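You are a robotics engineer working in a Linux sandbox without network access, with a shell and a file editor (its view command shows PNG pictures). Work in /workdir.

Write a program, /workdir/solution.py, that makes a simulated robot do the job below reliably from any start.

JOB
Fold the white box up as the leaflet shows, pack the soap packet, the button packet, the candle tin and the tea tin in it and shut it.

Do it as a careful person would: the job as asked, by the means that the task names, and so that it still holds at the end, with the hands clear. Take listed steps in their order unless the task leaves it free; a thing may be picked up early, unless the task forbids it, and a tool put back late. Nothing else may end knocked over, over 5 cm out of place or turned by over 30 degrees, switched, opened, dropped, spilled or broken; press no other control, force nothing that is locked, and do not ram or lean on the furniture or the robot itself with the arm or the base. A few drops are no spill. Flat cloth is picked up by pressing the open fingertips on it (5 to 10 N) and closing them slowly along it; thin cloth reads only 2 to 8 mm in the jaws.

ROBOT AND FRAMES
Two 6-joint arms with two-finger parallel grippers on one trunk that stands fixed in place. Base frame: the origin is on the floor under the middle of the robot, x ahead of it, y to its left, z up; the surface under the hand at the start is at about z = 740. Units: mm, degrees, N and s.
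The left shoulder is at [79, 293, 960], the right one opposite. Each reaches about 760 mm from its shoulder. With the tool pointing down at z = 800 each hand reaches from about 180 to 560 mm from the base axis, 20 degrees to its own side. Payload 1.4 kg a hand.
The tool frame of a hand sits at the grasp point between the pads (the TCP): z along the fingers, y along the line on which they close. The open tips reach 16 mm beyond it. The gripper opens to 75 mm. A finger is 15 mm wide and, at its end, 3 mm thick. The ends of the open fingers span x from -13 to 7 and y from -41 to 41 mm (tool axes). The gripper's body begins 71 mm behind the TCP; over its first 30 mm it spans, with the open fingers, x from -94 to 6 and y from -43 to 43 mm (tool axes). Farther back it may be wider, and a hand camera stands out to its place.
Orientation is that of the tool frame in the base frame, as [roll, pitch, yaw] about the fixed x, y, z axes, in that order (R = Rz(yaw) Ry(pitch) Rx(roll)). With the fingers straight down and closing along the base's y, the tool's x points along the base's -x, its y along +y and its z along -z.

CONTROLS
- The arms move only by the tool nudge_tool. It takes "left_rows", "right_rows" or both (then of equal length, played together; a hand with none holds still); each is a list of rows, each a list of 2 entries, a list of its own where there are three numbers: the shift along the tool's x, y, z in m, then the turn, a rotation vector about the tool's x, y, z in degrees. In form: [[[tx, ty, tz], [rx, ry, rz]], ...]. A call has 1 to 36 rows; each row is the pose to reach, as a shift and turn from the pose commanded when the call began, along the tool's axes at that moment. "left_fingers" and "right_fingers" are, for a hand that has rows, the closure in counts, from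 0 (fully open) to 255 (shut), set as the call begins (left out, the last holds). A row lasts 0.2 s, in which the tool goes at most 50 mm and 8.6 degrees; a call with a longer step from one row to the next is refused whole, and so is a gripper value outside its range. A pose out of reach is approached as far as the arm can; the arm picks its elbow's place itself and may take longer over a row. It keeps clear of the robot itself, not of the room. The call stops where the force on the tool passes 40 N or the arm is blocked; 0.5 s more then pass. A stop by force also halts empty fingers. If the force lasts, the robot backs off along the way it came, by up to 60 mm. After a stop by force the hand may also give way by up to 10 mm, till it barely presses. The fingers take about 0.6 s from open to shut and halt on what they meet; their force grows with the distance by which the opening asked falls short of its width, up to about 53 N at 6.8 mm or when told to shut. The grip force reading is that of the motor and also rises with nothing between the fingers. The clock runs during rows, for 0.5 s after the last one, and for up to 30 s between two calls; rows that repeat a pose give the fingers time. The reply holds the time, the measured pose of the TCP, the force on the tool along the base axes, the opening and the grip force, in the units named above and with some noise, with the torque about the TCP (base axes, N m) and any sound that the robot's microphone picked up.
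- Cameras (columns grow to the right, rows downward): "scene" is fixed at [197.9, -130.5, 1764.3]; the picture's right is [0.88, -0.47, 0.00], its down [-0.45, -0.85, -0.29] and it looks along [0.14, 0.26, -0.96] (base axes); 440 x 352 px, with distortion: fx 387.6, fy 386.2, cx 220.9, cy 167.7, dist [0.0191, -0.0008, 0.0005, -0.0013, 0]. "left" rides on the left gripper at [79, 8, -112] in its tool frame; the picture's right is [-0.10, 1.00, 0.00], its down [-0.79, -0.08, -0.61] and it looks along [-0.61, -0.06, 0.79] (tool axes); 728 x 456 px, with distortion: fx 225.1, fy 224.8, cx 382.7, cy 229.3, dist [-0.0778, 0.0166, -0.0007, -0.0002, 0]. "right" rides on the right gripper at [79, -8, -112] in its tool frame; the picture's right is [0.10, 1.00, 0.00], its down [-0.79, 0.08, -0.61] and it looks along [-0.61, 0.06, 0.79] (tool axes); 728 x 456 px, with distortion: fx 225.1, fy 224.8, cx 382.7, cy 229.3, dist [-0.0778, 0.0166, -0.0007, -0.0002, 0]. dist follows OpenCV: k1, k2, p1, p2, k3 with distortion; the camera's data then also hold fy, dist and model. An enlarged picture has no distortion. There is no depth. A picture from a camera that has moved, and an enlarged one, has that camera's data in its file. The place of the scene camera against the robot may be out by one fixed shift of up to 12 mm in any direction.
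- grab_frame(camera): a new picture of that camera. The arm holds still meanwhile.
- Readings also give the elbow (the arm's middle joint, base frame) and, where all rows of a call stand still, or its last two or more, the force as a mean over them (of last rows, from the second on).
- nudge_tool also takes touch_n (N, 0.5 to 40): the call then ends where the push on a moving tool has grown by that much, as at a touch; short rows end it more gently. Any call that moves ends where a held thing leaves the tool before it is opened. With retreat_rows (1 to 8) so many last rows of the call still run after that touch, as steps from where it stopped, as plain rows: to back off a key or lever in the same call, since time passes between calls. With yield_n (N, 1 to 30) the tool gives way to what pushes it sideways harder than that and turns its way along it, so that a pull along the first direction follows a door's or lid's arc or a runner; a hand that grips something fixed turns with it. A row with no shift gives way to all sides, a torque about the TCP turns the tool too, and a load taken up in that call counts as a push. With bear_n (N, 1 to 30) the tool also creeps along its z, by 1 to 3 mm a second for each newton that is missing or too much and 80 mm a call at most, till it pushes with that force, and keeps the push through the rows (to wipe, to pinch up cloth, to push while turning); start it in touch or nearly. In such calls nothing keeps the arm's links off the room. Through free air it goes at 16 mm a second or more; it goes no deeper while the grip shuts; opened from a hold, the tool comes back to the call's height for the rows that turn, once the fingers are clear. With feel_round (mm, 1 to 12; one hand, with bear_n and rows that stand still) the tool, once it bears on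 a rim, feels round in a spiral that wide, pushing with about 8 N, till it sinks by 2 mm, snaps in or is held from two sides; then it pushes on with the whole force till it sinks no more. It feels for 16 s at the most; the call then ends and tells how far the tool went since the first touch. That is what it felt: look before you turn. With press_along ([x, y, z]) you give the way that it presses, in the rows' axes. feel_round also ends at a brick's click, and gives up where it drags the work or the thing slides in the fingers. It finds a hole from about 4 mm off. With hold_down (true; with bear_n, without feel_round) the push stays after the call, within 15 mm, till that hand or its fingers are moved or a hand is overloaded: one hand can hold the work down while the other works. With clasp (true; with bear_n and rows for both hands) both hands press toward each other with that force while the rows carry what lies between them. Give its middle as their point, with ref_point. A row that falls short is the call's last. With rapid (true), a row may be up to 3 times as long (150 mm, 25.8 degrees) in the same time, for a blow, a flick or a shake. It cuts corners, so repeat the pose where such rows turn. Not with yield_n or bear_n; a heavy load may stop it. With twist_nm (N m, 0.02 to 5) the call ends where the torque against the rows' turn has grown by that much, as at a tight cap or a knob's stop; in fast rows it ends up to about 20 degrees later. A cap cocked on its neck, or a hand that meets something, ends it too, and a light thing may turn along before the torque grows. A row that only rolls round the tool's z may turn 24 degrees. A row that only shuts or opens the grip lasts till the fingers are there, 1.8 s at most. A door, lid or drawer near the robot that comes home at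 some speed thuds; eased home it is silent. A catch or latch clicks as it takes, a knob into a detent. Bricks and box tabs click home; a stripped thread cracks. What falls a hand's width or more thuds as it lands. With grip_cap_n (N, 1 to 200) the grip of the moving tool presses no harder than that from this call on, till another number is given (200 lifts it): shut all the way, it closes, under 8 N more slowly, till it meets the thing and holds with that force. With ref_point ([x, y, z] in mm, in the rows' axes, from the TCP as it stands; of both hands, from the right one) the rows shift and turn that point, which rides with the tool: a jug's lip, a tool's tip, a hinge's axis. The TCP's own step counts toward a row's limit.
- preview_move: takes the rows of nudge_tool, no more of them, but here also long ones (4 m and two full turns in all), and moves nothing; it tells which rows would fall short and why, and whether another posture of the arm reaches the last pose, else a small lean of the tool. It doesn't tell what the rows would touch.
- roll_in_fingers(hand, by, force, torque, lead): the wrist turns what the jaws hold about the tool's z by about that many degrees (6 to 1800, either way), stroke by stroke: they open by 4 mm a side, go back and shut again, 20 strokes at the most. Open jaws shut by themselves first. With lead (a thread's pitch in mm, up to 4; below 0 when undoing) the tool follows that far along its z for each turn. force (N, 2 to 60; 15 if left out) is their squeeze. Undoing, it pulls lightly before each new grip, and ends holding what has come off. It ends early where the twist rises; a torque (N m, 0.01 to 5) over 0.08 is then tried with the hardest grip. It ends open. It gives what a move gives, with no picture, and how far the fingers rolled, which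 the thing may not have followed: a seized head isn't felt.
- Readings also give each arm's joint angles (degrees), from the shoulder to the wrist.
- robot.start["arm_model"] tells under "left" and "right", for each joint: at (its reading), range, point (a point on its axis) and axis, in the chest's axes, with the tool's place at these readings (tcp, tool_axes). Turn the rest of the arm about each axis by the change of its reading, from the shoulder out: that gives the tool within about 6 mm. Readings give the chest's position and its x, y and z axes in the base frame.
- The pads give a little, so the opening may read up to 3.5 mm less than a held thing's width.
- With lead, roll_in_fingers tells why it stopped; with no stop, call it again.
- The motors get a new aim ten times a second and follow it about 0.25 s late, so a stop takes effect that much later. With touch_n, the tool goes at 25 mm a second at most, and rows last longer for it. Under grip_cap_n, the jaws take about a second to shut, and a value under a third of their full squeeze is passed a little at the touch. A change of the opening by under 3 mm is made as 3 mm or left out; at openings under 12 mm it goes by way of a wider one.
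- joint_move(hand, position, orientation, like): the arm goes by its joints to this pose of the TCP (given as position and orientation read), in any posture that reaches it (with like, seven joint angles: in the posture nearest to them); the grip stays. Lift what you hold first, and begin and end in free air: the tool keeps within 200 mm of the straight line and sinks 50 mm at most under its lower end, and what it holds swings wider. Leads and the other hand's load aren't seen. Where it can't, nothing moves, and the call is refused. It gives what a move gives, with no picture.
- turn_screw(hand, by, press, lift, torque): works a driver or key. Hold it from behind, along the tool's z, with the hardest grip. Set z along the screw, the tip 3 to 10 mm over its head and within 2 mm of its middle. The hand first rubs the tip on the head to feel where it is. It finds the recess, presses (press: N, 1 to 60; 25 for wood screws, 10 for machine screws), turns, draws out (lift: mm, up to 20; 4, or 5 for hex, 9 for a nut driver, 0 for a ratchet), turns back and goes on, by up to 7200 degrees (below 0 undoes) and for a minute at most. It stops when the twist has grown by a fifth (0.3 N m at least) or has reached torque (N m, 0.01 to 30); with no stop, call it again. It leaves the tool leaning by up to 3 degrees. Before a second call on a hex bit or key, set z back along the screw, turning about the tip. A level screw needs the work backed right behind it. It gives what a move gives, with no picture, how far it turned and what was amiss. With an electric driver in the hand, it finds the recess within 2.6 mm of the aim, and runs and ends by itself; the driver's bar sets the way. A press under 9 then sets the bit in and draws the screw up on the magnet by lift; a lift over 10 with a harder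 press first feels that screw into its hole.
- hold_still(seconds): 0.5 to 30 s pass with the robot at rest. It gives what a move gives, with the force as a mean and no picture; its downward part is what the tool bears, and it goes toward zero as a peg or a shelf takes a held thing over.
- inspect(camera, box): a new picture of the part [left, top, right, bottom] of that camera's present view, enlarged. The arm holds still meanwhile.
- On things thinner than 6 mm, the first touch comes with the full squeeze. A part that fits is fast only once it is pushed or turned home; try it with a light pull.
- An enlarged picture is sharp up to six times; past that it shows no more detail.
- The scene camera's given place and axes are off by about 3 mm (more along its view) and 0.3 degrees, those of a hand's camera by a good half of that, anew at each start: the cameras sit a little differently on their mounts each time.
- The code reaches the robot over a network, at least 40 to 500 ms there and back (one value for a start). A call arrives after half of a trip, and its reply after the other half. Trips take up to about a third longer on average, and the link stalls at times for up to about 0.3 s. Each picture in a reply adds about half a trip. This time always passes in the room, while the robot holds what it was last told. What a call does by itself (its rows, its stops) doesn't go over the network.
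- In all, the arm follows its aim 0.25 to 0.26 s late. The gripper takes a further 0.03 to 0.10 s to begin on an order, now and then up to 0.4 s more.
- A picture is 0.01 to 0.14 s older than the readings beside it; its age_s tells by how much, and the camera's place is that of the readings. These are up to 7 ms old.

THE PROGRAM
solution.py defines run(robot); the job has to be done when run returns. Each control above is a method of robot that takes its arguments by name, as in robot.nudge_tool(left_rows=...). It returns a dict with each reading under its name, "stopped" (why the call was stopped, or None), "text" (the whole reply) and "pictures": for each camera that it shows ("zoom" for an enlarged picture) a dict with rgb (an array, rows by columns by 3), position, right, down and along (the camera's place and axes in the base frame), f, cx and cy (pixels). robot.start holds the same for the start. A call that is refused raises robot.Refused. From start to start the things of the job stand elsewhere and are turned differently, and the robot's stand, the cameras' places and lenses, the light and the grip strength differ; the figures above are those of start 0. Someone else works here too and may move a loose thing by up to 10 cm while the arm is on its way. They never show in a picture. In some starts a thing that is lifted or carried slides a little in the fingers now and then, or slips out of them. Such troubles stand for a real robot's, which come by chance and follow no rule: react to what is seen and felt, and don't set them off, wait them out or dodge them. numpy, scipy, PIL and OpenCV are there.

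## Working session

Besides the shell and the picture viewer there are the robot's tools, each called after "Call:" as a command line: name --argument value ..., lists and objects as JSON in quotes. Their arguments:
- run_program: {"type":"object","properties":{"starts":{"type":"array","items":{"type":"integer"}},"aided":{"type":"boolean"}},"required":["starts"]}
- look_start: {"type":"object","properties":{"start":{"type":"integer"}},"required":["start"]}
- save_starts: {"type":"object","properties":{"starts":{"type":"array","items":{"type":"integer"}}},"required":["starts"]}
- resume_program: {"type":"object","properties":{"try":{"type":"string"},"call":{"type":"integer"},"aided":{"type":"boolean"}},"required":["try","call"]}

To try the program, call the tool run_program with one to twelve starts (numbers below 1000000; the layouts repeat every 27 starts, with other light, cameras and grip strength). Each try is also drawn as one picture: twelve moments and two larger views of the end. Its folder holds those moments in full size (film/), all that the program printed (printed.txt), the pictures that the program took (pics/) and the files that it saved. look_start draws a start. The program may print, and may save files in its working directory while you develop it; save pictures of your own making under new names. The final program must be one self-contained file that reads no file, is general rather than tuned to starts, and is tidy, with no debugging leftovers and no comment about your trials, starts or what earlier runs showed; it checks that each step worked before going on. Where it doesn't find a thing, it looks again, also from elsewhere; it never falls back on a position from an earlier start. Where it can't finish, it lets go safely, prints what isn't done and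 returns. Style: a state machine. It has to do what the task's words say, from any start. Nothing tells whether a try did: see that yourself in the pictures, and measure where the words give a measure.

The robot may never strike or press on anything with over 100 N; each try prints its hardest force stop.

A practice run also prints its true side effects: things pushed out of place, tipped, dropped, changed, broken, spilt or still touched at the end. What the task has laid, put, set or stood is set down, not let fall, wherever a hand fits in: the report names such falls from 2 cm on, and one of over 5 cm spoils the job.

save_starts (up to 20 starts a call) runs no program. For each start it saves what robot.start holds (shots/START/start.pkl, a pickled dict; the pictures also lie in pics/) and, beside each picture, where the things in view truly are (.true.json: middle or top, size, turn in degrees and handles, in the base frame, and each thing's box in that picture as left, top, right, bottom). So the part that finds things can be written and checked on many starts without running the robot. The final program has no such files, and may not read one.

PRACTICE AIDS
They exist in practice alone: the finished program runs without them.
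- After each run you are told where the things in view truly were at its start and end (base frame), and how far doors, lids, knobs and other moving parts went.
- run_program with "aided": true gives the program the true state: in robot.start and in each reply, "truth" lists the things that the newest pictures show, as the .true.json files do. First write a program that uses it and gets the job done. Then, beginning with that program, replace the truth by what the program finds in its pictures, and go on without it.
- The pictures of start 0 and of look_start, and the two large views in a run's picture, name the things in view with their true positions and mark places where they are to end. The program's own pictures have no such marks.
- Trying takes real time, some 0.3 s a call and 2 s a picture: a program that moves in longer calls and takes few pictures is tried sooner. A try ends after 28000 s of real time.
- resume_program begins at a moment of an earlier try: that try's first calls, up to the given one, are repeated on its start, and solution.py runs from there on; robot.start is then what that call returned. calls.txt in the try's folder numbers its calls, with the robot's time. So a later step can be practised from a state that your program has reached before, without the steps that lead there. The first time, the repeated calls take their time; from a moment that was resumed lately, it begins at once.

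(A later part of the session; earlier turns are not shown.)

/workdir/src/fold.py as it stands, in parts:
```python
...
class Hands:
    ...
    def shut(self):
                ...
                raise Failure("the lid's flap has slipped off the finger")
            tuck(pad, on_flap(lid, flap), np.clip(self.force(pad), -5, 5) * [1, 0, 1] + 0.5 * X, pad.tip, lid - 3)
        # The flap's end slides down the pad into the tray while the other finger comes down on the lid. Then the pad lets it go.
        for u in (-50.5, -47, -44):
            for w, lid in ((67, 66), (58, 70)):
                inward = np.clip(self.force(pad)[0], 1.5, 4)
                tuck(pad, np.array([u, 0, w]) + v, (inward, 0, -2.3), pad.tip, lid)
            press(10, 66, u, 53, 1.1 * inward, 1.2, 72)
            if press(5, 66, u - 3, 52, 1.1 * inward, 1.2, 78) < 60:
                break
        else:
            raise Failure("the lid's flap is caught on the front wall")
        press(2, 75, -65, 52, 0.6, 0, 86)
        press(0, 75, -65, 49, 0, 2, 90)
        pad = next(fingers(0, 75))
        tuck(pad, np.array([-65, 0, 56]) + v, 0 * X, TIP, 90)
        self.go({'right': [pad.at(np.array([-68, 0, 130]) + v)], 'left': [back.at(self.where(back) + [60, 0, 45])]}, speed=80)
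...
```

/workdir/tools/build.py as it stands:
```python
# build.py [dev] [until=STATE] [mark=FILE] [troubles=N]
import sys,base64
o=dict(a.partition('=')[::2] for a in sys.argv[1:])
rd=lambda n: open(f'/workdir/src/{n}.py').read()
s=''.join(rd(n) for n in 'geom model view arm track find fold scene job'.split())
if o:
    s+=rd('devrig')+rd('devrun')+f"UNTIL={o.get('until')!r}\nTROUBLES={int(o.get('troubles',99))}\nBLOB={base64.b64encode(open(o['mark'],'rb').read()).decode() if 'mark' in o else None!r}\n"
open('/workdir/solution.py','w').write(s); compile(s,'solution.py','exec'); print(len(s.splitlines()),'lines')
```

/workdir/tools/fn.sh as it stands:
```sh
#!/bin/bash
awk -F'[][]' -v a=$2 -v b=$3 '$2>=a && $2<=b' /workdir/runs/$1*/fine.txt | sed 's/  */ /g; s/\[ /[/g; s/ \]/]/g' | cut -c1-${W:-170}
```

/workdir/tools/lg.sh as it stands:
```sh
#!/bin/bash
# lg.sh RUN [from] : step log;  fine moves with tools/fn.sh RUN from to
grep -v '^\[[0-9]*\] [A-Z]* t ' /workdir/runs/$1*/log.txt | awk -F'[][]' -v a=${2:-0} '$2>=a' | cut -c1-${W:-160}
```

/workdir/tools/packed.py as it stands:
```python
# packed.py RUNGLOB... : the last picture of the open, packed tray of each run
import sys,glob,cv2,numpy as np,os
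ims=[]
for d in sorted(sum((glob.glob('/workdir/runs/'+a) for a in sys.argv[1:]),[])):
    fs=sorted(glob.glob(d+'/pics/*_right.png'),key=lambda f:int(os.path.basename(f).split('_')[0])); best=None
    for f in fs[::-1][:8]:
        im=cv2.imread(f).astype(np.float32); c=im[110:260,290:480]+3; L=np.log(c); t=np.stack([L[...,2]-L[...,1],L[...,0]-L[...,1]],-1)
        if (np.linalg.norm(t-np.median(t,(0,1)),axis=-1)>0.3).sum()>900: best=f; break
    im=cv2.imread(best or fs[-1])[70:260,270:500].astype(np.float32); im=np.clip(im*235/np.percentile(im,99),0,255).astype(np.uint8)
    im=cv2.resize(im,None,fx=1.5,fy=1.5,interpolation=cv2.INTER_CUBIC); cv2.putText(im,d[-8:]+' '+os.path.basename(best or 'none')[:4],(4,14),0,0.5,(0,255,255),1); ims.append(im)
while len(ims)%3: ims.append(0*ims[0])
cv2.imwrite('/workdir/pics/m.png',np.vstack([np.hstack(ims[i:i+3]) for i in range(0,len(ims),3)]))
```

Call:
run_program --starts '[200,201]' --aided true

```text
start 200: the program ran to its end; ended at 1284 s after 1202 calls; force stops 0; side effects: none; picture: runs/074_start200/film.png
truly, at the start (base frame, mm): white box middle [354.0, 82.0, 741.0], turned -94.0 degrees; soap packet middle [357.0, 322.0, 749.0], turned -113.0 degrees; white box inside top [356.0, 82.0, 743.0], turned -94.0 degrees; button packet middle [339.0, -147.0, 749.0], turned -120.0 degrees; candle tin middle [482.0, 325.0, 750.0], turned -21.0 degrees; tea tin middle [267.0, -274.0, 750.0], turned 163.0 degrees; white box right front ear middle [252.0, -32.0, 741.0], turned to -0.0 degrees (shut 90.0, open 0.0); white box right side middle [346.0, -38.0, 741.0], turned to 0.0 degrees (shut 90.0, open 0.0); white box left front ear middle [267.0, 208.0, 741.0], turned to -0.0 degrees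 (shut 90.0, open 0.0); white box front wall middle [262.0, 88.0, 741.0], turned to -0.0 degrees (shut 90.0, open 0.0); white box wall top middle [235.0, 89.0, 741.0], turned to -0.0 degrees (shut 90.0, open 0.0); white box inner wall middle [208.0, 91.0, 741.0], turned to -0.0 degrees (shut 90.0, open 0.0); white box left side middle [362.0, 202.0, 741.0], turned to 0.0 degrees (shut 90.0, open 0.0); white box right back ear middle [438.0, -44.0, 741.0], turned to 0.0 degrees (shut 90.0, open 0.0); white box left back ear middle [454.0, 195.0, 741.0], turned to 0.0 degrees (shut 90.0, open 0.0); white box back wall middle [447.0, 76.0, 741.0], turned to -0.0 degrees (shut 90.0, open 0.0)
truly, at the end (base frame, mm): white box inside top [328.0, -61.0, 743.0], turned -2.0 degrees; white box wall top middle [326.0, -128.0, 788.0], turned to 91.1 degrees (shut 90.0, open 0.0); white box front wall middle [326.0, -132.0, 765.0], turned to 89.4 degrees (shut 90.0, open 0.0); white box inner wall middle [326.0, -124.0, 765.0], turned to 88.0 degrees (shut 90.0, open 0.0); white box lid flap middle [326.0, -120.0, 769.0], turned to 86.9 degrees (shut 90.0, open 0.0); white box left front ear middle [258.0, -126.0, 765.0], turned to 89.6 degrees (shut 90.0, open 0.0); orange t-shirt middle [432.0, -481.0, 766.0], its own corners (two of the hem, then the upper outer ends) [[451.0, -481.0, 741.0], [395.0, -442.0, 741.0], [360.0, -419.0, 745.0], [522.0, -519.0, 741.0]], the middle of its top edge [382.0, -377.0, 741.0], 24% lying open; white box lid middle [328.0, -55.0, 789.0], turned to 92.6 degrees (shut 90.0, open 0.0); white box right lid wing middle [420.0, -61.0, 771.0], turned to 92.0 degrees (shut 90.0, open 0.0); white box right side middle [425.0, -65.0, 765.0],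 turned to 90.0 degrees (shut 90.0, open 0.0); white box left lid wing middle [237.0, -55.0, 771.0], turned to 90.9 degrees (shut 90.0, open 0.0); white box left side middle [231.0, -59.0, 765.0], turned to 89.3 degrees (shut 90.0, open 0.0); white box back wall middle [330.0, 8.0, 765.0], turned to 87.3 degrees (shut 90.0, open 0.0); white box left back ear middle [260.0, 6.0, 765.0], turned to 89.4 degrees (shut 90.0, open 0.0); white box leaflet middle [739.0, 132.0, 873.0], turned -81.0 degrees
truly, parts that move: white box right front ear turns from 90 (shut) to 0 (open) degrees: -0 at the start, -0.7 to 147.4 on the way, 89.6 at the end; white box right side turns from 90 (shut) to 0 (open) degrees: 0 at the start, 0 to 134.6 on the way, 90 at the end; white box left front ear turns from 90 (shut) to 0 (open) degrees: -0 at the start, -1.1 to 143.5 on the way, 89.6 at the end; white box front wall turns from 90 (shut) to 0 (open) degrees: -0 at the start, -0 to 96.5 on the way, 89.4 at the end; white box wall top turns from 90 (shut) to 0 (open) degrees: -0 at the start, -0 to 97.6 on the way, 91.1 at the end; white box inner wall turns from 90 (shut) to 0 (open) degrees: -0 at the start, -0 to 107.6 on the way, 88 at the end; white box left side turns from 90 (shut) to 0 (open) degrees: 0 at the start, 0 to 134.8 on the way, 89.3 at the end; white box right back ear turns from 90 (shut) to 0 (open) degrees: 0 at the start, -0.7 to 161.6 on the way, 89.4 at the end
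Trouble while trying to pack the things: the tea tin has moved
The box is folded, packed and shut.

start 201: the program ran to its end; ended at 1373 s after 1224 calls; force stops 0; side effects: none; picture: runs/074_start201/film.png
truly, at the start (base frame, mm): white box middle [409.0, 58.0, 741.0], turned -81.0 degrees; soap packet middle [463.0, 287.0, 749.0], turned 23.0 degrees; white box inside top [410.0, 58.0, 743.0], turned -81.0 degrees; button packet middle [571.0, -102.0, 749.0], turned -170.0 degrees; candle tin middle [335.0, 251.0, 750.0], turned -169.0 degrees; tea tin middle [451.0, -159.0, 750.0], turned 64.0 degrees; white box right front ear middle [334.0, -76.0, 741.0], turned to -0.0 degrees (shut 90.0, open 0.0); white box right side middle [428.0, -61.0, 741.0], turned to 0.0 degrees (shut 90.0, open 0.0); white box wall top middle [290.0, 39.0, 741.0], turned to -0.0 degrees (shut 90.0, open 0.0); white box front wall middle [317.0, 43.0, 741.0], turned to -0.0 degrees (shut 90.0, open 0.0); white box inner wall middle [264.0, 35.0, 741.0], turned to -0.0 degrees (shut 90.0, open 0.0); white box right back ear middle [519.0, -46.0, 741.0], turned to 0.0 degrees (shut 90.0, open 0.0); white box back wall middle [500.0, 73.0, 741.0], turned to -0.0 degrees (shut 90.0, open 0.0); white box left front ear middle [296.0, 161.0, 741.0], turned to -0.0 degrees (shut 90.0, open 0.0); white box right lid wing middle [607.0, -21.0, 741.0], turned to 0.0 degrees (shut 90.0, open 0.0); white box left side middle [389.0, 177.0, 741.0], turned to 0.0 degrees (shut 90.0, open 0.0)
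truly, at the end (base frame, mm): white box middle [327.0, -57.0, 741.0], turned 0.0 degrees; white box wall top middle [327.0, -123.0, 789.0], turned to 89.2 degrees (shut 90.0, open 0.0); white box front wall middle [327.0, -126.0, 765.0], turned to 89.4 degrees (shut 90.0, open 0.0); white box inner wall middle [327.0, -119.0, 766.0], turned to 90.0 degrees (shut 90.0, open 0.0); white box lid flap middle [327.0, -115.0, 769.0], turned to 86.9 degrees (shut 90.0, open 0.0); white box left front ear middle [259.0, -123.0, 765.0], turned to 89.6 degrees (shut 90.0, open 0.0); white box lid middle [327.0, -50.0, 789.0], turned to 92.6 degrees (shut 90.0, open 0.0); orange t-shirt middle [482.0, -481.0, 766.0], its own corners (two of the hem, then the upper outer ends) [[501.0, -481.0, 741.0], [445.0, -442.0, 741.0], [410.0, -419.0, 745.0], [572.0, -519.0, 741.0]], the middle of its top edge [432.0, -377.0, 741.0], 24% lying open; white box right side middle [424.0, -57.0, 765.0], turned to 89.5 degrees (shut 90.0, open 0.0); white box left lid wing middle [236.0, -52.0, 771.0], turned to 92.4 degrees (shut 90.0, open 0.0); white box left side middle [231.0, -56.0, 765.0], turned to 89.2 degrees (shut 90.0, open 0.0); white box back wall middle [328.0, 13.0, 765.0], turned to 87.3 degrees (shut 90.0, open 0.0); white box left back ear middle [257.0, 9.0, 765.0], turned to 89.4 degrees (shut 90.0, open 0.0)
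truly, parts that move: white box right front ear turns from 90 (shut) to 0 (open) degrees: -0 at the start, -2.3 to 142.3 on the way, 89.6 at the end; white box right side turns from 90 (shut) to 0 (open) degrees: 0 at the start, 0 to 135.5 on the way, 89.5 at the end; white box wall top turns from 90 (shut) to 0 (open) degrees: -0 at the start, -0 to 97.6 on the way, 89.2 at the end; white box front wall turns from 90 (shut) to 0 (open) degrees: -0 at the start, -0 to 93.6 on the way, 89.4 at the end; white box inner wall turns from 90 (shut) to 0 (open) degrees: -0 at the start, -0 to 109.7 on the way, 90 at the end; white box right back ear turns from 90 (shut) to 0 (open) degrees: 0 at the start, -2.3 to 161 on the way, 89.4 at the end; white box back wall turns from 90 (shut) to 0 (open) degrees: -0 at the start, -0.7 to 90.5 on the way, 87.3 at the end; white box left front ear turns from 90 (shut) to 0 (open) degrees: -0 at the start, -1 to 145.8 on the way, 89.6 at the end
Trouble while trying to find the flat box: the flat box is not in sight
Trouble while trying to pack the things: the button packet has moved
Trouble while trying to shut the box: the lid's flap is caught on the front wall
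The box is folded, packed and shut.
```

```bash
cd /workdir; tools/lg.sh 074_start201 | tail -8 | cut -c1-150; n=$(grep "FAILURE the lid" runs/074_start201/log.txt | sed 's/\].*//; s/\[//'); tools/fn.sh 074_start201 $((n-30)) $((n+36)) | sed 's/| l [^|]*|/|/; s/ go ([^)]*)//'; tools/lg.sh 074_start201 | grep "wing  " | grep fold; tools/fn.sh 074_start200 0 2000 | grep " put " | tail -12 | sed 's/ put ([^)]*)//'
```

```text
[1130]     look 0.79 (318,-58,89) err(-9,1,-0) 
[1134]     look 0.78 (318,-57,89) err(-9,2,-0) 
[1150]     bring_lid_over   (327,-59,89) back=90 lid=55
[1190]   shut  FAILED the lid's flap is caught on the front wall (327,-57,90) back=86 flap=103 lid=82 RBE=90
[1190] FAILURE the lid's flap is caught on the front wall
[1204]     look 0.80 (318,-56,89) err(-9,1,-1) back=87/86 lid=80/81 flap=57/92
[1215]   press_lid   (327,-57,90) flap=87 lid=93
[1219]     look 0.74 (318,-55,89) err(-9,2,-1) back=87/87 lid=87/93 flap=66/87 RBE=85/89
[1160] flap=66 lid=64 | r [-68.3 -40.4 86.] F [0.9 0.1 -2.4] g66 | l [73.1 -40.2 38.] F [-0.4 0.4 -0.4] g0 
[1162] flap=76 lid=66 | r [-65.7 -40.2 75.5] F [1.7 0.1 -2.2] g66 | l [72.8 -40.5 37.9] F [-1.7 0.1 -0.3] g0 
[1164] flap=85 | r [-61.5 -40.6 71.8] F [2.5 0.3 -2.1] g66 | l [72.7 -40.4 38.] F [-2.5 -0.1 -0.4] g0 
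[1166] flap=94 | r [-56.8 -40.6 70.5] F [3.3 0.2 -2.] g66 | l [72.8 -40.4 37.7] F [-3.5 -0.1 -0.3] g0 
[1168] flap=102 lid=68 | r [-53.4 -40.5 67.] F [3.6 0.2 -2.4] g66 | l [72.7 -40.4 37.6] F [-3.6 -0. -0.2] g0 
[1170] flap=107 lid=72 | r [-51.9 -40.7 58.5] F [3.7 0.1 -2.6] g66 | l [72.7 -40.3 37.6] F [-3.8 -0. -0.2] g0 
[1172] lid=73 | r [13.1 -39.5 66.1] F [4.5 0.1 -4.] g66 | l [72.6 -40.4 37.6] F [-4.2 -0.1 -0.2] g0 
[1174] back=90 lid=77 flap=105 | r [12.8 -39.4 61.4] F [3.8 -0.1 -6.6] g66 | l [72.7 -40.4 37.5] F [-4.3 -0.1 -0.2] g0 
[1176] back=88 flap=98 | r [-52.8 -40.5 61.5] F [3. 0.2 -0.2] g66 | l [73.1 -40.2 37.3] F [-3. -0.2 -0.5] g0 
[1178] flap=100 lid=78 | r [-52.5 -40.2 56.8] F [4. 0.3 -2.1] g66 | l [73.6 -40.3 37.1] F [-4. -0.2 -0.4] g0 
[1180] lid=81 | r [12.3 -38.8 61.2] F [4.3 0.4 -2.4] g66 | l [73.7 -40.5 37.1] F [-4. -0. -0.4] g0 
[1182] flap=99 | r [12.5 -39.5 61.1] F [4. 0.1 -5.3] g66 | l [73.7 -40.5 37.1] F [-4. -0. -0.4] g0 
[1184] lid=78 | r [-51.8 -40.1 62.] F [3.9 0.3 -0.6] g66 | l [73.7 -40.2 37.] F [-3.4 -0. -0.5] g0 
[1186] back=86 flap=103 lid=80 | r [-50.4 -40.5 58.3] F [5.3 0.2 -3.] g66 | l [74.6 -40.7 36.8] F [-5.2 -0.3 -0.5] g0 
[1188] lid=84 | r [14.4 -39.3 60.] F [5.2 0.5 -2.3] g66 | l [74.3 -40.6 36.8] F [-5.2 -0.1 -0.5] g0 
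[1190] lid=82 | r [14.8 -39.8 60.7] F [4.9 0.1 -5.2] g66 | l [74.4 -40.6 36.8] F [-5.3 -0.1 -0.5] g0 
[1208] flap=92 lid=84 | r [-50.8 -2.3 67.2] F [0.4 -0. -4.3] g26 
[1210] flap=88 lid=91 LW=92 | r [-52.3 -1.7 52.2] F [0.4 0.3 -3.9] g26 
[1212] flap=87 lid=93 | r [-53.3 -1.9 46.8] F [-0. 0.3 -11.1] g26 
[1215] lift (327, -57, 90) | r [-52.3 1.3 117.2] F [-0.1 -0.2 1.4] g26 
[729]   fold left left wing  (255,0,1) LW=93
[816]   fold right right wing  (256,-1,1) RW=92
[1021] | l [19.6 59.2 9.9] F [-0.3 -0.2 0.9] g45 
[1025] | l [19.2 59.2 69.2] F [0.2 -0.1 1.3] g53 
[1072] | r [-324.6 118.6 36.8] F [-0.1 -0.2 1.2] g43 
[1076] | r [-325.4 49.1 16.3] F [-0.3 0.4 -0.9] g43 
[1078] | r [-325.6 47.2 6.2] F [-0.1 0.4 -1.6] g43 
[1080] | r [-325.2 48.8 6.7] F [-0.2 0.2 0.2] g43 
[1084] | r [-324.5 50.9 64.9] F [-0.1 -0.4 1.5] g51 
[1106] | r [-325.5 50. 35.9] F [-0. -0.1 2.1] g43 
[1110] | r [-12.1 9.6 20.6] F [0.2 0.1 -1.2] g43 
[1112] | r [-13.5 12.1 8.8] F [0. 0.2 -1.] g43 
[1114] | r [-13.6 12.1 9.2] F [0.1 0. 0.6] g43 
[1118] | r [-13.9 13.4 68.2] F [0.2 -0.2 0.9] g51 
```

```bash
cd /workdir; sed -i 's/1.1 \* inward, 1.2, 78) < 60:/1.1 * inward, 1.2, 78) < 64:/' src/fold.py; grep -n "< 64" src/fold.py; python3 tools/build.py; cp solution.py old/final_075.py; grep -c "truth\|pickle\|open(" solution.py
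```

```text
476:            if press(5, 66, u - 3, 52, 1.1 * inward, 1.2, 78) < 64:
1994 lines
0
```

Call:
run_program --starts '[218,219,220,221,223,225]' --aided false

```text
start 218: the program ran to its end; ended at 1232 s after 1174 calls; force stops 0; side effects: none; picture: runs/075_start218/film.png
truly, at the start (base frame, mm): white box middle [314.0, 89.0, 741.0], turned -78.0 degrees; soap packet middle [271.0, 307.0, 749.0], turned 179.0 degrees; white box inside top [315.0, 90.0, 743.0], turned -78.0 degrees; button packet middle [337.0, -285.0, 749.0], turned -77.0 degrees; candle tin middle [464.0, 344.0, 750.0], turned 150.0 degrees; tea tin middle [338.0, -122.0, 750.0], turned 165.0 degrees; white box right front ear middle [246.0, -48.0, 741.0], turned to -0.0 degrees (shut 90.0, open 0.0); white box right side middle [339.0, -28.0, 741.0], turned to 0.0 degrees (shut 90.0, open 0.0); white box left side middle [288.0, 207.0, 741.0], turned to 0.0 degrees (shut 90.0, open 0.0); white box left back ear middle [378.0, 226.0, 741.0], turned to 0.0 degrees (shut 90.0, open 0.0); white box front wall middle [223.0, 70.0, 741.0], turned to -0.0 degrees (shut 90.0, open 0.0); white box left front ear middle [196.0, 187.0, 741.0], turned to -0.0 degrees (shut 90.0, open 0.0); white box wall top middle [197.0, 64.0, 741.0], turned to -0.0 degrees (shut 90.0, open 0.0); white box inner wall middle [171.0, 59.0, 741.0], turned to -0.0 degrees (shut 90.0, open 0.0); white box right back ear middle [429.0, -8.0, 741.0], turned to 0.0 degrees (shut 90.0, open 0.0); white box left lid wing middle [470.0, 235.0, 741.0], turned to 0.0 degrees (shut 90.0, open 0.0)
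truly, at the end (base frame, mm): white box middle [328.0, -52.0, 741.0], turned 0.0 degrees; white box inside top [328.0, -51.0, 743.0], turned 0.0 degrees; white box wall top middle [328.0, -118.0, 788.0], turned to 90.8 degrees (shut 90.0, open 0.0); white box front wall middle [328.0, -122.0, 765.0], turned to 89.4 degrees (shut 90.0, open 0.0); white box inner wall middle [328.0, -114.0, 765.0], turned to 88.3 degrees (shut 90.0, open 0.0); white box lid flap middle [328.0, -110.0, 769.0], turned to 86.9 degrees (shut 90.0, open 0.0); white box left front ear middle [260.0, -118.0, 765.0], turned to 89.6 degrees (shut 90.0, open 0.0); white box lid middle [328.0, -45.0, 789.0], turned to 92.6 degrees (shut 90.0, open 0.0); orange t-shirt middle [431.0, -481.0, 766.0], its own corners (two of the hem, then the upper outer ends) [[451.0, -481.0, 741.0], [395.0, -443.0, 741.0], [360.0, -419.0, 745.0], [522.0, -519.0, 741.0]], the middle of its top edge [382.0, -377.0, 741.0], 24% lying open; white box left lid wing middle [237.0, -47.0, 771.0], turned to 91.3 degrees (shut 90.0, open 0.0); white box left side middle [231.0, -52.0, 765.0], turned to 89.3 degrees (shut 90.0, open 0.0); white box right side middle [425.0, -53.0, 765.0], turned to 89.7 degrees (shut 90.0, open 0.0); white box back wall middle [329.0, 18.0, 765.0], turned to 87.3 degrees (shut 90.0, open 0.0); white box left back ear middle [258.0, 14.0, 765.0], turned to 89.4 degrees (shut 90.0, open 0.0)
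truly, parts that move: white box right front ear turns from 90 (shut) to 0 (open) degrees: -0 at the start, -2.7 to 143.2 on the way, 89.6 at the end; white box right side turns from 90 (shut) to 0 (open) degrees: 0 at the start, 0 to 135.8 on the way, 89.7 at the end; white box left side turns from 90 (shut) to 0 (open) degrees: 0 at the start, 0 to 135.5 on the way, 89.3 at the end; white box left back ear turns from 90 (shut) to 0 (open) degrees: 0 at the start, -2.2 to 159 on the way, 89.4 at the end; white box front wall turns from 90 (shut) to 0 (open) degrees: -0 at the start, -0 to 95.5 on the way, 89.4 at the end; white box left front ear turns from 90 (shut) to 0 (open) degrees: -0 at the start, -2.2 to 147.8 on the way, 89.6 at the end; white box wall top turns from 90 (shut) to 0 (open) degrees: -0 at the start, -0 to 97.8 on the way, 90.8 at the end; white box inner wall turns from 90 (shut) to 0 (open) degrees: -0 at the start, -0 to 109.6 on the way, 88.3 at the end
Trouble while trying to fold the sides up: stopped in row 4 (left hand): the held thing left the tool; the commanded pose is now the measured one
Trouble while trying to pack the things: stopped in row 2 (left hand): the held thing left the tool; the commanded pose is now the measured one
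The box is folded, packed and shut.

start 219: the program ran to its end; ended at 1610 s after 1126 calls; force stops 0; side effects: none; picture: runs/075_start219/film.png
truly, at the start (base frame, mm): white box middle [405.0, -31.0, 741.0], turned -71.0 degrees; soap packet middle [383.0, 262.0, 749.0], turned -10.0 degrees; white box inside top [406.0, -30.0, 743.0], turned -71.0 degrees; button packet middle [306.0, -269.0, 749.0], turned -108.0 degrees; candle tin middle [476.0, 281.0, 750.0], turned 125.0 degrees; tea tin middle [456.0, -268.0, 750.0], turned 164.0 degrees; white box right front ear middle [355.0, -175.0, 741.0], turned to -0.0 degrees (shut 90.0, open 0.0); white box left side middle [365.0, 83.0, 741.0], turned to 0.0 degrees (shut 90.0, open 0.0); white box right side middle [445.0, -144.0, 741.0], turned to 0.0 degrees (shut 90.0, open 0.0); white box left back ear middle [452.0, 113.0, 741.0], turned to 0.0 degrees (shut 90.0, open 0.0); white box wall top middle [292.0, -70.0, 741.0], turned to -0.0 degrees (shut 90.0, open 0.0); white box front wall middle [317.0, -61.0, 741.0], turned to -0.0 degrees (shut 90.0, open 0.0); white box inner wall middle [267.0, -79.0, 741.0], turned to -0.0 degrees (shut 90.0, open 0.0); white box left front ear middle [275.0, 51.0, 741.0], turned to -0.0 degrees (shut 90.0, open 0.0); white box left lid wing middle [541.0, 133.0, 741.0], turned to 0.0 degrees (shut 90.0, open 0.0); white box right back ear middle [531.0, -113.0, 741.0], turned to 0.0 degrees (shut 90.0, open 0.0)
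truly, at the end (base frame, mm): white box inside top [323.0, -53.0, 743.0], turned 0.0 degrees; white box wall top middle [323.0, -121.0, 789.0], turned to 90.4 degrees (shut 90.0, open 0.0); white box front wall middle [323.0, -125.0, 765.0], turned to 89.4 degrees (shut 90.0, open 0.0); white box inner wall middle [323.0, -117.0, 765.0], turned to 88.7 degrees (shut 90.0, open 0.0); white box lid flap middle [323.0, -113.0, 769.0], turned to 86.9 degrees (shut 90.0, open 0.0); white box left front ear middle [256.0, -121.0, 765.0], turned to 89.6 degrees (shut 90.0, open 0.0); white box lid middle [323.0, -48.0, 789.0], turned to 92.6 degrees (shut 90.0, open 0.0); white box left lid wing middle [232.0, -51.0, 771.0], turned to 91.8 degrees (shut 90.0, open 0.0); white box right side middle [420.0, -55.0, 765.0], turned to 89.5 degrees (shut 90.0, open 0.0); white box left side middle [226.0, -55.0, 765.0], turned to 89.2 degrees (shut 90.0, open 0.0); white box back wall middle [323.0, 15.0, 765.0], turned to 87.3 degrees (shut 90.0, open 0.0); white box left back ear middle [253.0, 11.0, 765.0], turned to 89.4 degrees (shut 90.0, open 0.0); orange t-shirt middle [481.0, -581.0, 766.0], its own corners (two of the hem, then the upper outer ends) [[501.0, -581.0, 741.0], [445.0, -543.0, 741.0], [410.0, -519.0, 745.0], [572.0, -619.0, 741.0]], the middle of its top edge [432.0, -477.0, 741.0], 24% lying open
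truly, parts that move: white box right front ear turns from 90 (shut) to 0 (open) degrees: -0 at the start, -1.3 to 144.7 on the way, 89.6 at the end; white box left side turns from 90 (shut) to 0 (open) degrees: 0 at the start, 0 to 135 on the way, 89.2 at the end; white box right side turns from 90 (shut) to 0 (open) degrees: 0 at the start, 0 to 134.9 on the way, 89.5 at the end; white box left back ear turns from 90 (shut) to 0 (open) degrees: 0 at the start, -1.4 to 159.6 on the way, 89.4 at the end; white box wall top turns from 90 (shut) to 0 (open) degrees: -0 at the start, -0 to 98.3 on the way, 90.4 at the end; white box front wall turns from 90 (shut) to 0 (open) degrees: -0 at the start, -0 to 94.2 on the way, 89.4 at the end; white box inner wall turns from 90 (shut) to 0 (open) degrees: -0 at the start, -0 to 108.9 on the way, 88.7 at the end; white box left front ear turns from 90 (shut) to 0 (open) degrees: -0 at the start, -1.4 to 146.3 on the way, 89.6 at the end
The box is folded, packed and shut.

start 220: the program ran to its end; ended at 1423 s after 1209 calls; force stops 0; side effects: none; picture: runs/075_start220/film.png
truly, at the start (base frame, mm): white box middle [333.0, 57.0, 741.0], turned -105.0 degrees; soap packet middle [459.0, 326.0, 749.0], turned -109.0 degrees; white box inside top [335.0, 56.0, 743.0], turned -105.0 degrees; button packet middle [454.0, -187.0, 749.0], turned 85.0 degrees; candle tin middle [373.0, 277.0, 750.0], turned -14.0 degrees; tea tin middle [279.0, -173.0, 750.0], turned 154.0 degrees; white box right side middle [302.0, -59.0, 741.0], turned to 0.0 degrees (shut 90.0, open 0.0); white box right front ear middle [210.0, -35.0, 741.0], turned to -0.0 degrees (shut 90.0, open 0.0); white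 box front wall middle [243.0, 81.0, 741.0], turned to -0.0 degrees (shut 90.0, open 0.0); white box right back ear middle [391.0, -83.0, 741.0], turned to 0.0 degrees (shut 90.0, open 0.0); white box wall top middle [217.0, 88.0, 741.0], turned to -0.0 degrees (shut 90.0, open 0.0); white box left front ear middle [272.0, 197.0, 741.0], turned to -0.0 degrees (shut 90.0, open 0.0); white box left side middle [364.0, 173.0, 741.0], turned to 0.0 degrees (shut 90.0, open 0.0); white box inner wall middle [192.0, 94.0, 741.0], turned to -0.0 degrees (shut 90.0, open 0.0); white box back wall middle [423.0, 33.0, 741.0], turned to -0.0 degrees (shut 90.0, open 0.0); white box left back ear middle [453.0, 149.0, 741.0], turned to 0.0 degrees (shut 90.0, open 0.0)
truly, at the end (base frame, mm): white box middle [319.0, -65.0, 741.0], turned -1.0 degrees; white box inside top [319.0, -63.0, 743.0], turned -1.0 degrees; white box wall top middle [318.0, -131.0, 788.0], turned to 90.7 degrees (shut 90.0, open 0.0); white box front wall middle [318.0, -134.0, 765.0], turned to 89.4 degrees (shut 90.0, open 0.0); white box inner wall middle [318.0, -127.0, 765.0], turned to 88.4 degrees (shut 90.0, open 0.0); white box lid flap middle [318.0, -123.0, 769.0], turned to 86.9 degrees (shut 90.0, open 0.0); white box left front ear middle [251.0, -129.0, 765.0], turned to 89.6 degrees (shut 90.0, open 0.0); orange t-shirt middle [432.0, -481.0, 766.0], its own corners (two of the hem, then the upper outer ends) [[451.0, -481.0, 741.0], [395.0, -442.0, 741.0], [360.0, -419.0, 745.0], [522.0, -519.0, 741.0]], the middle of its top edge [382.0, -377.0, 741.0], 24% lying open; white box lid middle [319.0, -58.0, 789.0], turned to 92.6 degrees (shut 90.0, open 0.0); white box left lid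 wing middle [228.0, -59.0, 771.0], turned to 92.8 degrees (shut 90.0, open 0.0); white box right side middle [416.0, -67.0, 765.0], turned to 89.7 degrees (shut 90.0, open 0.0); white box left side middle [223.0, -63.0, 765.0], turned to 89.3 degrees (shut 90.0, open 0.0); white box back wall middle [321.0, 5.0, 765.0], turned to 87.3 degrees (shut 90.0, open 0.0); white box left back ear middle [250.0, 2.0, 765.0], turned to 89.4 degrees (shut 90.0, open 0.0)
truly, parts that move: white box right side turns from 90 (shut) to 0 (open) degrees: 0 at the start, 0 to 136.3 on the way, 89.7 at the end; white box right front ear turns from 90 (shut) to 0 (open) degrees: -0 at the start, -3.8 to 146 on the way, 89.6 at the end; white box front wall turns from 90 (shut) to 0 (open) degrees: -0 at the start, -0 to 94.4 on the way, 89.4 at the end; white box right back ear turns from 90 (shut) to 0 (open) degrees: 0 at the start, -3.8 to 160.3 on the way, 89.4 at the end; white box wall top turns from 90 (shut) to 0 (open) degrees: -0 at the start, -0 to 97.5 on the way, 90.7 at the end; white box left front ear turns from 90 (shut) to 0 (open) degrees: -0 at the start, -2 to 146.9 on the way, 89.6 at the end; white box left side turns from 90 (shut) to 0 (open) degrees: 0 at the start, 0 to 135.3 on the way, 89.3 at the end; white box inner wall turns from 90 (shut) to 0 (open) degrees: -0 at the start, -0 to 109.7 on the way, 88.4 at the end
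Trouble while trying to fold the sides up: the button packet is no longer under the hand
The box is folded, packed and shut.

start 221: the program ran to its end; ended at 1484 s after 1189 calls; force stops 0; side effects: none; picture: runs/075_start221/film.png
truly, at the start (base frame, mm): white box middle [295.0, 41.0, 741.0], turned -114.0 degrees; soap packet middle [247.0, 273.0, 749.0], turned 107.0 degrees; white box inside top [296.0, 41.0, 743.0], turned -114.0 degrees; button packet middle [423.0, -248.0, 749.0], turned -139.0 degrees; candle tin middle [342.0, 274.0, 750.0], turned -120.0 degrees; tea tin middle [255.0, -196.0, 750.0], turned -161.0 degrees; white box left side middle [345.0, 151.0, 741.0], turned to 0.0 degrees (shut 90.0, open 0.0); white box right back ear middle [329.0, -106.0, 741.0], turned to 0.0 degrees (shut 90.0, open 0.0); white box left front ear middle [258.0, 190.0, 741.0], turned to -0.0 degrees (shut 90.0, open 0.0); white box right side middle [245.0, -68.0, 741.0], turned to 0.0 degrees (shut 90.0, open 0.0); white box right lid wing middle [416.0, -134.0, 741.0], turned to 0.0 degrees (shut 90.0, open 0.0); white box left back ear middle [428.0, 112.0, 741.0], turned to 0.0 degrees (shut 90.0, open 0.0); white box back wall middle [379.0, 3.0, 741.0], turned to -0.0 degrees (shut 90.0, open 0.0); white box lid middle [459.0, -33.0, 741.0], turned to -0.0 degrees (shut 90.0, open 0.0); white box right front ear middle [159.0, -29.0, 741.0], turned to -0.0 degrees (shut 90.0, open 0.0); white box front wall middle [210.0, 80.0, 741.0], turned to -0.0 degrees (shut 90.0, open 0.0)
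truly, at the end (base frame, mm): white box middle [326.0, -62.0, 741.0], turned -1.0 degrees; white box inside top [326.0, -60.0, 743.0], turned -1.0 degrees; white box wall top middle [325.0, -128.0, 788.0], turned to 91.1 degrees (shut 90.0, open 0.0); white box front wall middle [325.0, -131.0, 765.0], turned to 89.4 degrees (shut 90.0, open 0.0); white box inner wall middle [325.0, -124.0, 765.0], turned to 88.0 degrees (shut 90.0, open 0.0); white box lid flap middle [325.0, -119.0, 767.0], turned to 86.0 degrees (shut 90.0, open 0.0); white box left front ear middle [257.0, -126.0, 765.0], turned to 89.6 degrees (shut 90.0, open 0.0); orange t-shirt middle [381.0, -481.0, 766.0], its own corners (two of the hem, then the upper outer ends) [[401.0, -481.0, 741.0], [345.0, -443.0, 741.0], [310.0, -419.0, 745.0], [472.0, -519.0, 741.0]], the middle of its top edge [332.0, -377.0, 741.0], 24% lying open; white box lid middle [326.0, -55.0, 787.0], turned to 93.6 degrees (shut 90.0, open 0.0); white box right side middle [423.0, -64.0, 765.0], turned to 90.1 degrees (shut 90.0, open 0.0); white box left lid wing middle [235.0, -55.0, 770.0], turned to 90.8 degrees (shut 90.0, open 0.0); white box left side middle [230.0, -60.0, 765.0], turned to 89.4 degrees (shut 90.0, open 0.0); white box back wall middle [328.0, 8.0, 765.0], turned to 87.4 degrees (shut 90.0, open 0.0); white box left back ear middle [257.0, 6.0, 765.0], turned to 89.5 degrees (shut 90.0, open 0.0)
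truly, parts that move: white box left side turns from 90 (shut) to 0 (open) degrees: 0 at the start, 0 to 135 on the way, 89.4 at the end; white box right back ear turns from 90 (shut) to 0 (open) degrees: 0 at the start, -2.9 to 159.3 on the way, 89.4 at the end; white box left front ear turns from 90 (shut) to 0 (open) degrees: -0 at the start, -1.5 to 145.9 on the way, 89.6 at the end; white box right side turns from 90 (shut) to 0 (open) degrees: 0 at the start, 0 to 135.8 on the way, 90.1 at the end; white box right lid wing turns from 90 (shut) to 0 (open) degrees: 0 at the start, 0 to 154.6 on the way, 91.4 at the end; white box left back ear turns from 90 (shut) to 0 (open) degrees: 0 at the start, -1.5 to 160.3 on the way, 89.5 at the end; white box back wall turns from 90 (shut) to 0 (open) degrees: -0 at the start, -0.7 to 90.5 on the way, 87.4 at the end; white box lid turns from 90 (shut) to 0 (open) degrees: -0 at the start, -0.9 to 93.6 on the way, 93.6 at the end
The box is folded, packed and shut.

start 223: the program ran to its end; ended at 1271 s after 1213 calls; force stops 0; side effects: none; picture: runs/075_start223/film.png
truly, at the start (base frame, mm): white box middle [286.0, 84.0, 741.0], turned -73.0 degrees; soap packet middle [219.0, 313.0, 749.0], turned 21.0 degrees; white box inside top [287.0, 84.0, 743.0], turned -73.0 degrees; button packet middle [323.0, -179.0, 749.0], turned 1.0 degrees; candle tin middle [346.0, 362.0, 750.0], turned 148.0 degrees; tea tin middle [372.0, -114.0, 750.0], turned 105.0 degrees; white box left back ear middle [339.0, 226.0, 741.0], turned to 0.0 degrees (shut 90.0, open 0.0); white box right front ear middle [230.0, -59.0, 741.0], turned to -0.0 degrees (shut 90.0, open 0.0); white box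 right side middle [321.0, -31.0, 741.0], turned to 0.0 degrees (shut 90.0, open 0.0); white box left side middle [250.0, 199.0, 741.0], turned to 0.0 degrees (shut 90.0, open 0.0); white box front wall middle [197.0, 57.0, 741.0], turned to -0.0 degrees (shut 90.0, open 0.0); white box wall top middle [171.0, 49.0, 741.0], turned to -0.0 degrees (shut 90.0, open 0.0); white box left lid wing middle [429.0, 242.0, 741.0], turned to 0.0 degrees (shut 90.0, open 0.0); white box inner wall middle [146.0, 41.0, 741.0], turned to -0.0 degrees (shut 90.0, open 0.0); white box back wall middle [374.0, 111.0, 741.0], turned to -0.0 degrees (shut 90.0, open 0.0); white box right back ear middle [409.0, -4.0, 741.0], turned to 0.0 degrees (shut 90.0, open 0.0)
truly, at the end (base frame, mm): white box middle [313.0, -67.0, 741.0], turned -1.0 degrees; white box inside top [313.0, -65.0, 743.0], turned -1.0 degrees; white box wall top middle [312.0, -133.0, 788.0], turned to 91.3 degrees (shut 90.0, open 0.0); white box front wall middle [312.0, -136.0, 765.0], turned to 89.4 degrees (shut 90.0, open 0.0); white box inner wall middle [312.0, -129.0, 765.0], turned to 88.0 degrees (shut 90.0, open 0.0); white box lid flap middle [312.0, -124.0, 769.0], turned to 86.7 degrees (shut 90.0, open 0.0); white box left front ear middle [245.0, -132.0, 765.0], turned to 89.6 degrees (shut 90.0, open 0.0); orange t-shirt middle [382.0, -481.0, 766.0], its own corners (two of the hem, then the upper outer ends) [[401.0, -481.0, 741.0], [345.0, -442.0, 741.0], [310.0, -419.0, 745.0], [472.0, -519.0, 741.0]], the middle of its top edge [332.0, -377.0, 741.0], 24% lying open; white box lid middle [313.0, -60.0, 788.0], turned to 92.7 degrees (shut 90.0, open 0.0); white box left lid wing middle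 [222.0, -62.0, 771.0], turned to 92.6 degrees (shut 90.0, open 0.0); white box left side middle [216.0, -66.0, 765.0], turned to 89.4 degrees (shut 90.0, open 0.0); white box right side middle [410.0, -68.0, 765.0], turned to 89.7 degrees (shut 90.0, open 0.0); white box back wall middle [314.0, 4.0, 765.0], turned to 87.3 degrees (shut 90.0, open 0.0); white box left back ear middle [243.0, 0.0, 765.0], turned to 89.4 degrees (shut 90.0, open 0.0)
truly, parts that move: white box left back ear turns from 90 (shut) to 0 (open) degrees: 0 at the start, -2.3 to 157.8 on the way, 89.4 at the end; white box right front ear turns from 90 (shut) to 0 (open) degrees: -0 at the start, -1.4 to 147 on the way, 89.6 at the end; white box right side turns from 90 (shut) to 0 (open) degrees: 0 at the start, 0 to 135 on the way, 89.7 at the end; white box left side turns from 90 (shut) to 0 (open) degrees: 0 at the start, 0 to 135.5 on the way, 89.4 at the end; white box front wall turns from 90 (shut) to 0 (open) degrees: -0 at the start, -0 to 96.1 on the way, 89.4 at the end; white box wall top turns from 90 (shut) to 0 (open) degrees: -0 at the start, -0.2 to 97.6 on the way, 91.3 at the end; white box left lid wing turns from 90 (shut) to 0 (open) degrees: 0 at the start, 0 to 157 on the way, 92.6 at the end; white box inner wall turns from 90 (shut) to 0 (open) degrees: -0 at the start, -0 to 109 on the way, 88 at the end
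The box is folded, packed and shut.

start 225: the program ran to its end; ended at 1235 s after 1167 calls; force stops 0; side effects: none; picture: runs/075_start225/film.png
truly, at the start (base frame, mm): white box middle [286.0, 113.0, 741.0], turned -100.0 degrees; soap packet middle [359.0, 326.0, 749.0], turned -176.0 degrees; white box inside top [288.0, 113.0, 743.0], turned -100.0 degrees; button packet middle [276.0, -123.0, 749.0], turned 72.0 degrees; candle tin middle [301.0, 478.0, 750.0], turned 74.0 degrees; tea tin middle [374.0, -89.0, 750.0], turned -106.0 degrees; white box right side middle [265.0, -5.0, 741.0], turned to 0.0 degrees (shut 90.0, open 0.0); white box right back ear middle [356.0, -21.0, 741.0], turned to 0.0 degrees (shut 90.0, open 0.0); white box right front ear middle [172.0, 11.0, 741.0], turned to -0.0 degrees (shut 90.0, open 0.0); white box back wall middle [377.0, 97.0, 741.0], turned to -0.0 degrees (shut 90.0, open 0.0); white box front wall middle [195.0, 129.0, 741.0], turned to -0.0 degrees (shut 90.0, open 0.0); white box right lid wing middle [448.0, -27.0, 741.0], turned to 0.0 degrees (shut 90.0, open 0.0); white box wall top middle [168.0, 134.0, 741.0], turned to -0.0 degrees (shut 90.0, open 0.0); white box inner wall middle [142.0, 138.0, 741.0], turned to -0.0 degrees (shut 90.0, open 0.0); white box left side middle [307.0, 231.0, 741.0], turned to 0.0 degrees (shut 90.0, open 0.0); white box lid middle [464.0, 82.0, 741.0], turned to -0.0 degrees (shut 90.0, open 0.0)
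truly, at the end (base frame, mm): white box middle [318.0, -63.0, 741.0], turned -1.0 degrees; white box inside top [318.0, -61.0, 743.0], turned -1.0 degrees; white box wall top middle [317.0, -129.0, 789.0], turned to 90.5 degrees (shut 90.0, open 0.0); orange t-shirt middle [382.0, -431.0, 766.0], its own corners (two of the hem, then the upper outer ends) [[401.0, -431.0, 741.0], [345.0, -392.0, 741.0], [310.0, -369.0, 745.0], [472.0, -469.0, 741.0]], the middle of its top edge [332.0, -327.0, 741.0], 24% lying open; white box front wall middle [317.0, -132.0, 765.0], turned to 89.4 degrees (shut 90.0, open 0.0); white box inner wall middle [317.0, -125.0, 765.0], turned to 88.6 degrees (shut 90.0, open 0.0); white box lid flap middle [317.0, -120.0, 769.0], turned to 86.9 degrees (shut 90.0, open 0.0); white box left front ear middle [249.0, -127.0, 765.0], turned to 89.6 degrees (shut 90.0, open 0.0); white box lid middle [319.0, -55.0, 789.0], turned to 92.6 degrees (shut 90.0, open 0.0); white box right side middle [415.0, -65.0, 765.0], turned to 89.6 degrees (shut 90.0, open 0.0); white box left lid wing middle [227.0, -56.0, 771.0], turned to 91.9 degrees (shut 90.0, open 0.0); white box left side middle [222.0, -60.0, 765.0], turned to 89.2 degrees (shut 90.0, open 0.0); white box back wall middle [320.0, 8.0, 765.0], turned to 87.3 degrees (shut 90.0, open 0.0); white box left back ear middle [250.0, 5.0, 765.0], turned to 89.4 degrees (shut 90.0, open 0.0); white box leaflet middle [699.0, 67.0, 873.0], turned -97.0 degrees
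truly, parts that move: white box right side turns from 90 (shut) to 0 (open) degrees: 0 at the start, 0 to 133.9 on the way, 89.6 at the end; white box right back ear turns from 90 (shut) to 0 (open) degrees: 0 at the start, 0 to 162 on the way, 89.4 at the end; white box right front ear turns from 90 (shut) to 0 (open) degrees: -0 at the start, -0 to 148.4 on the way, 89.6 at the end; white box back wall turns from 90 (shut) to 0 (open) degrees: -0 at the start, -0.7 to 90.6 on the way, 87.3 at the end; white box front wall turns from 90 (shut) to 0 (open) degrees: -0 at the start, -0 to 99.3 on the way, 89.4 at the end; white box right lid wing turns from 90 (shut) to 0 (open) degrees: 0 at the start, 0 to 153.3 on the way, 90.1 at the end; white box wall top turns from 90 (shut) to 0 (open) degrees: -0 at the start, -0 to 97.7 on the way, 90.5 at the end; white box inner wall turns from 90 (shut) to 0 (open) degrees: -0 at the start, -0 to 112 on the way, 88.6 at the end
The box is folded, packed and shut.
```

```bash
cd /workdir; cmp solution.py old/final_075.py && echo same; python3 tools/packed.py '075_*'
```

```text
same
```

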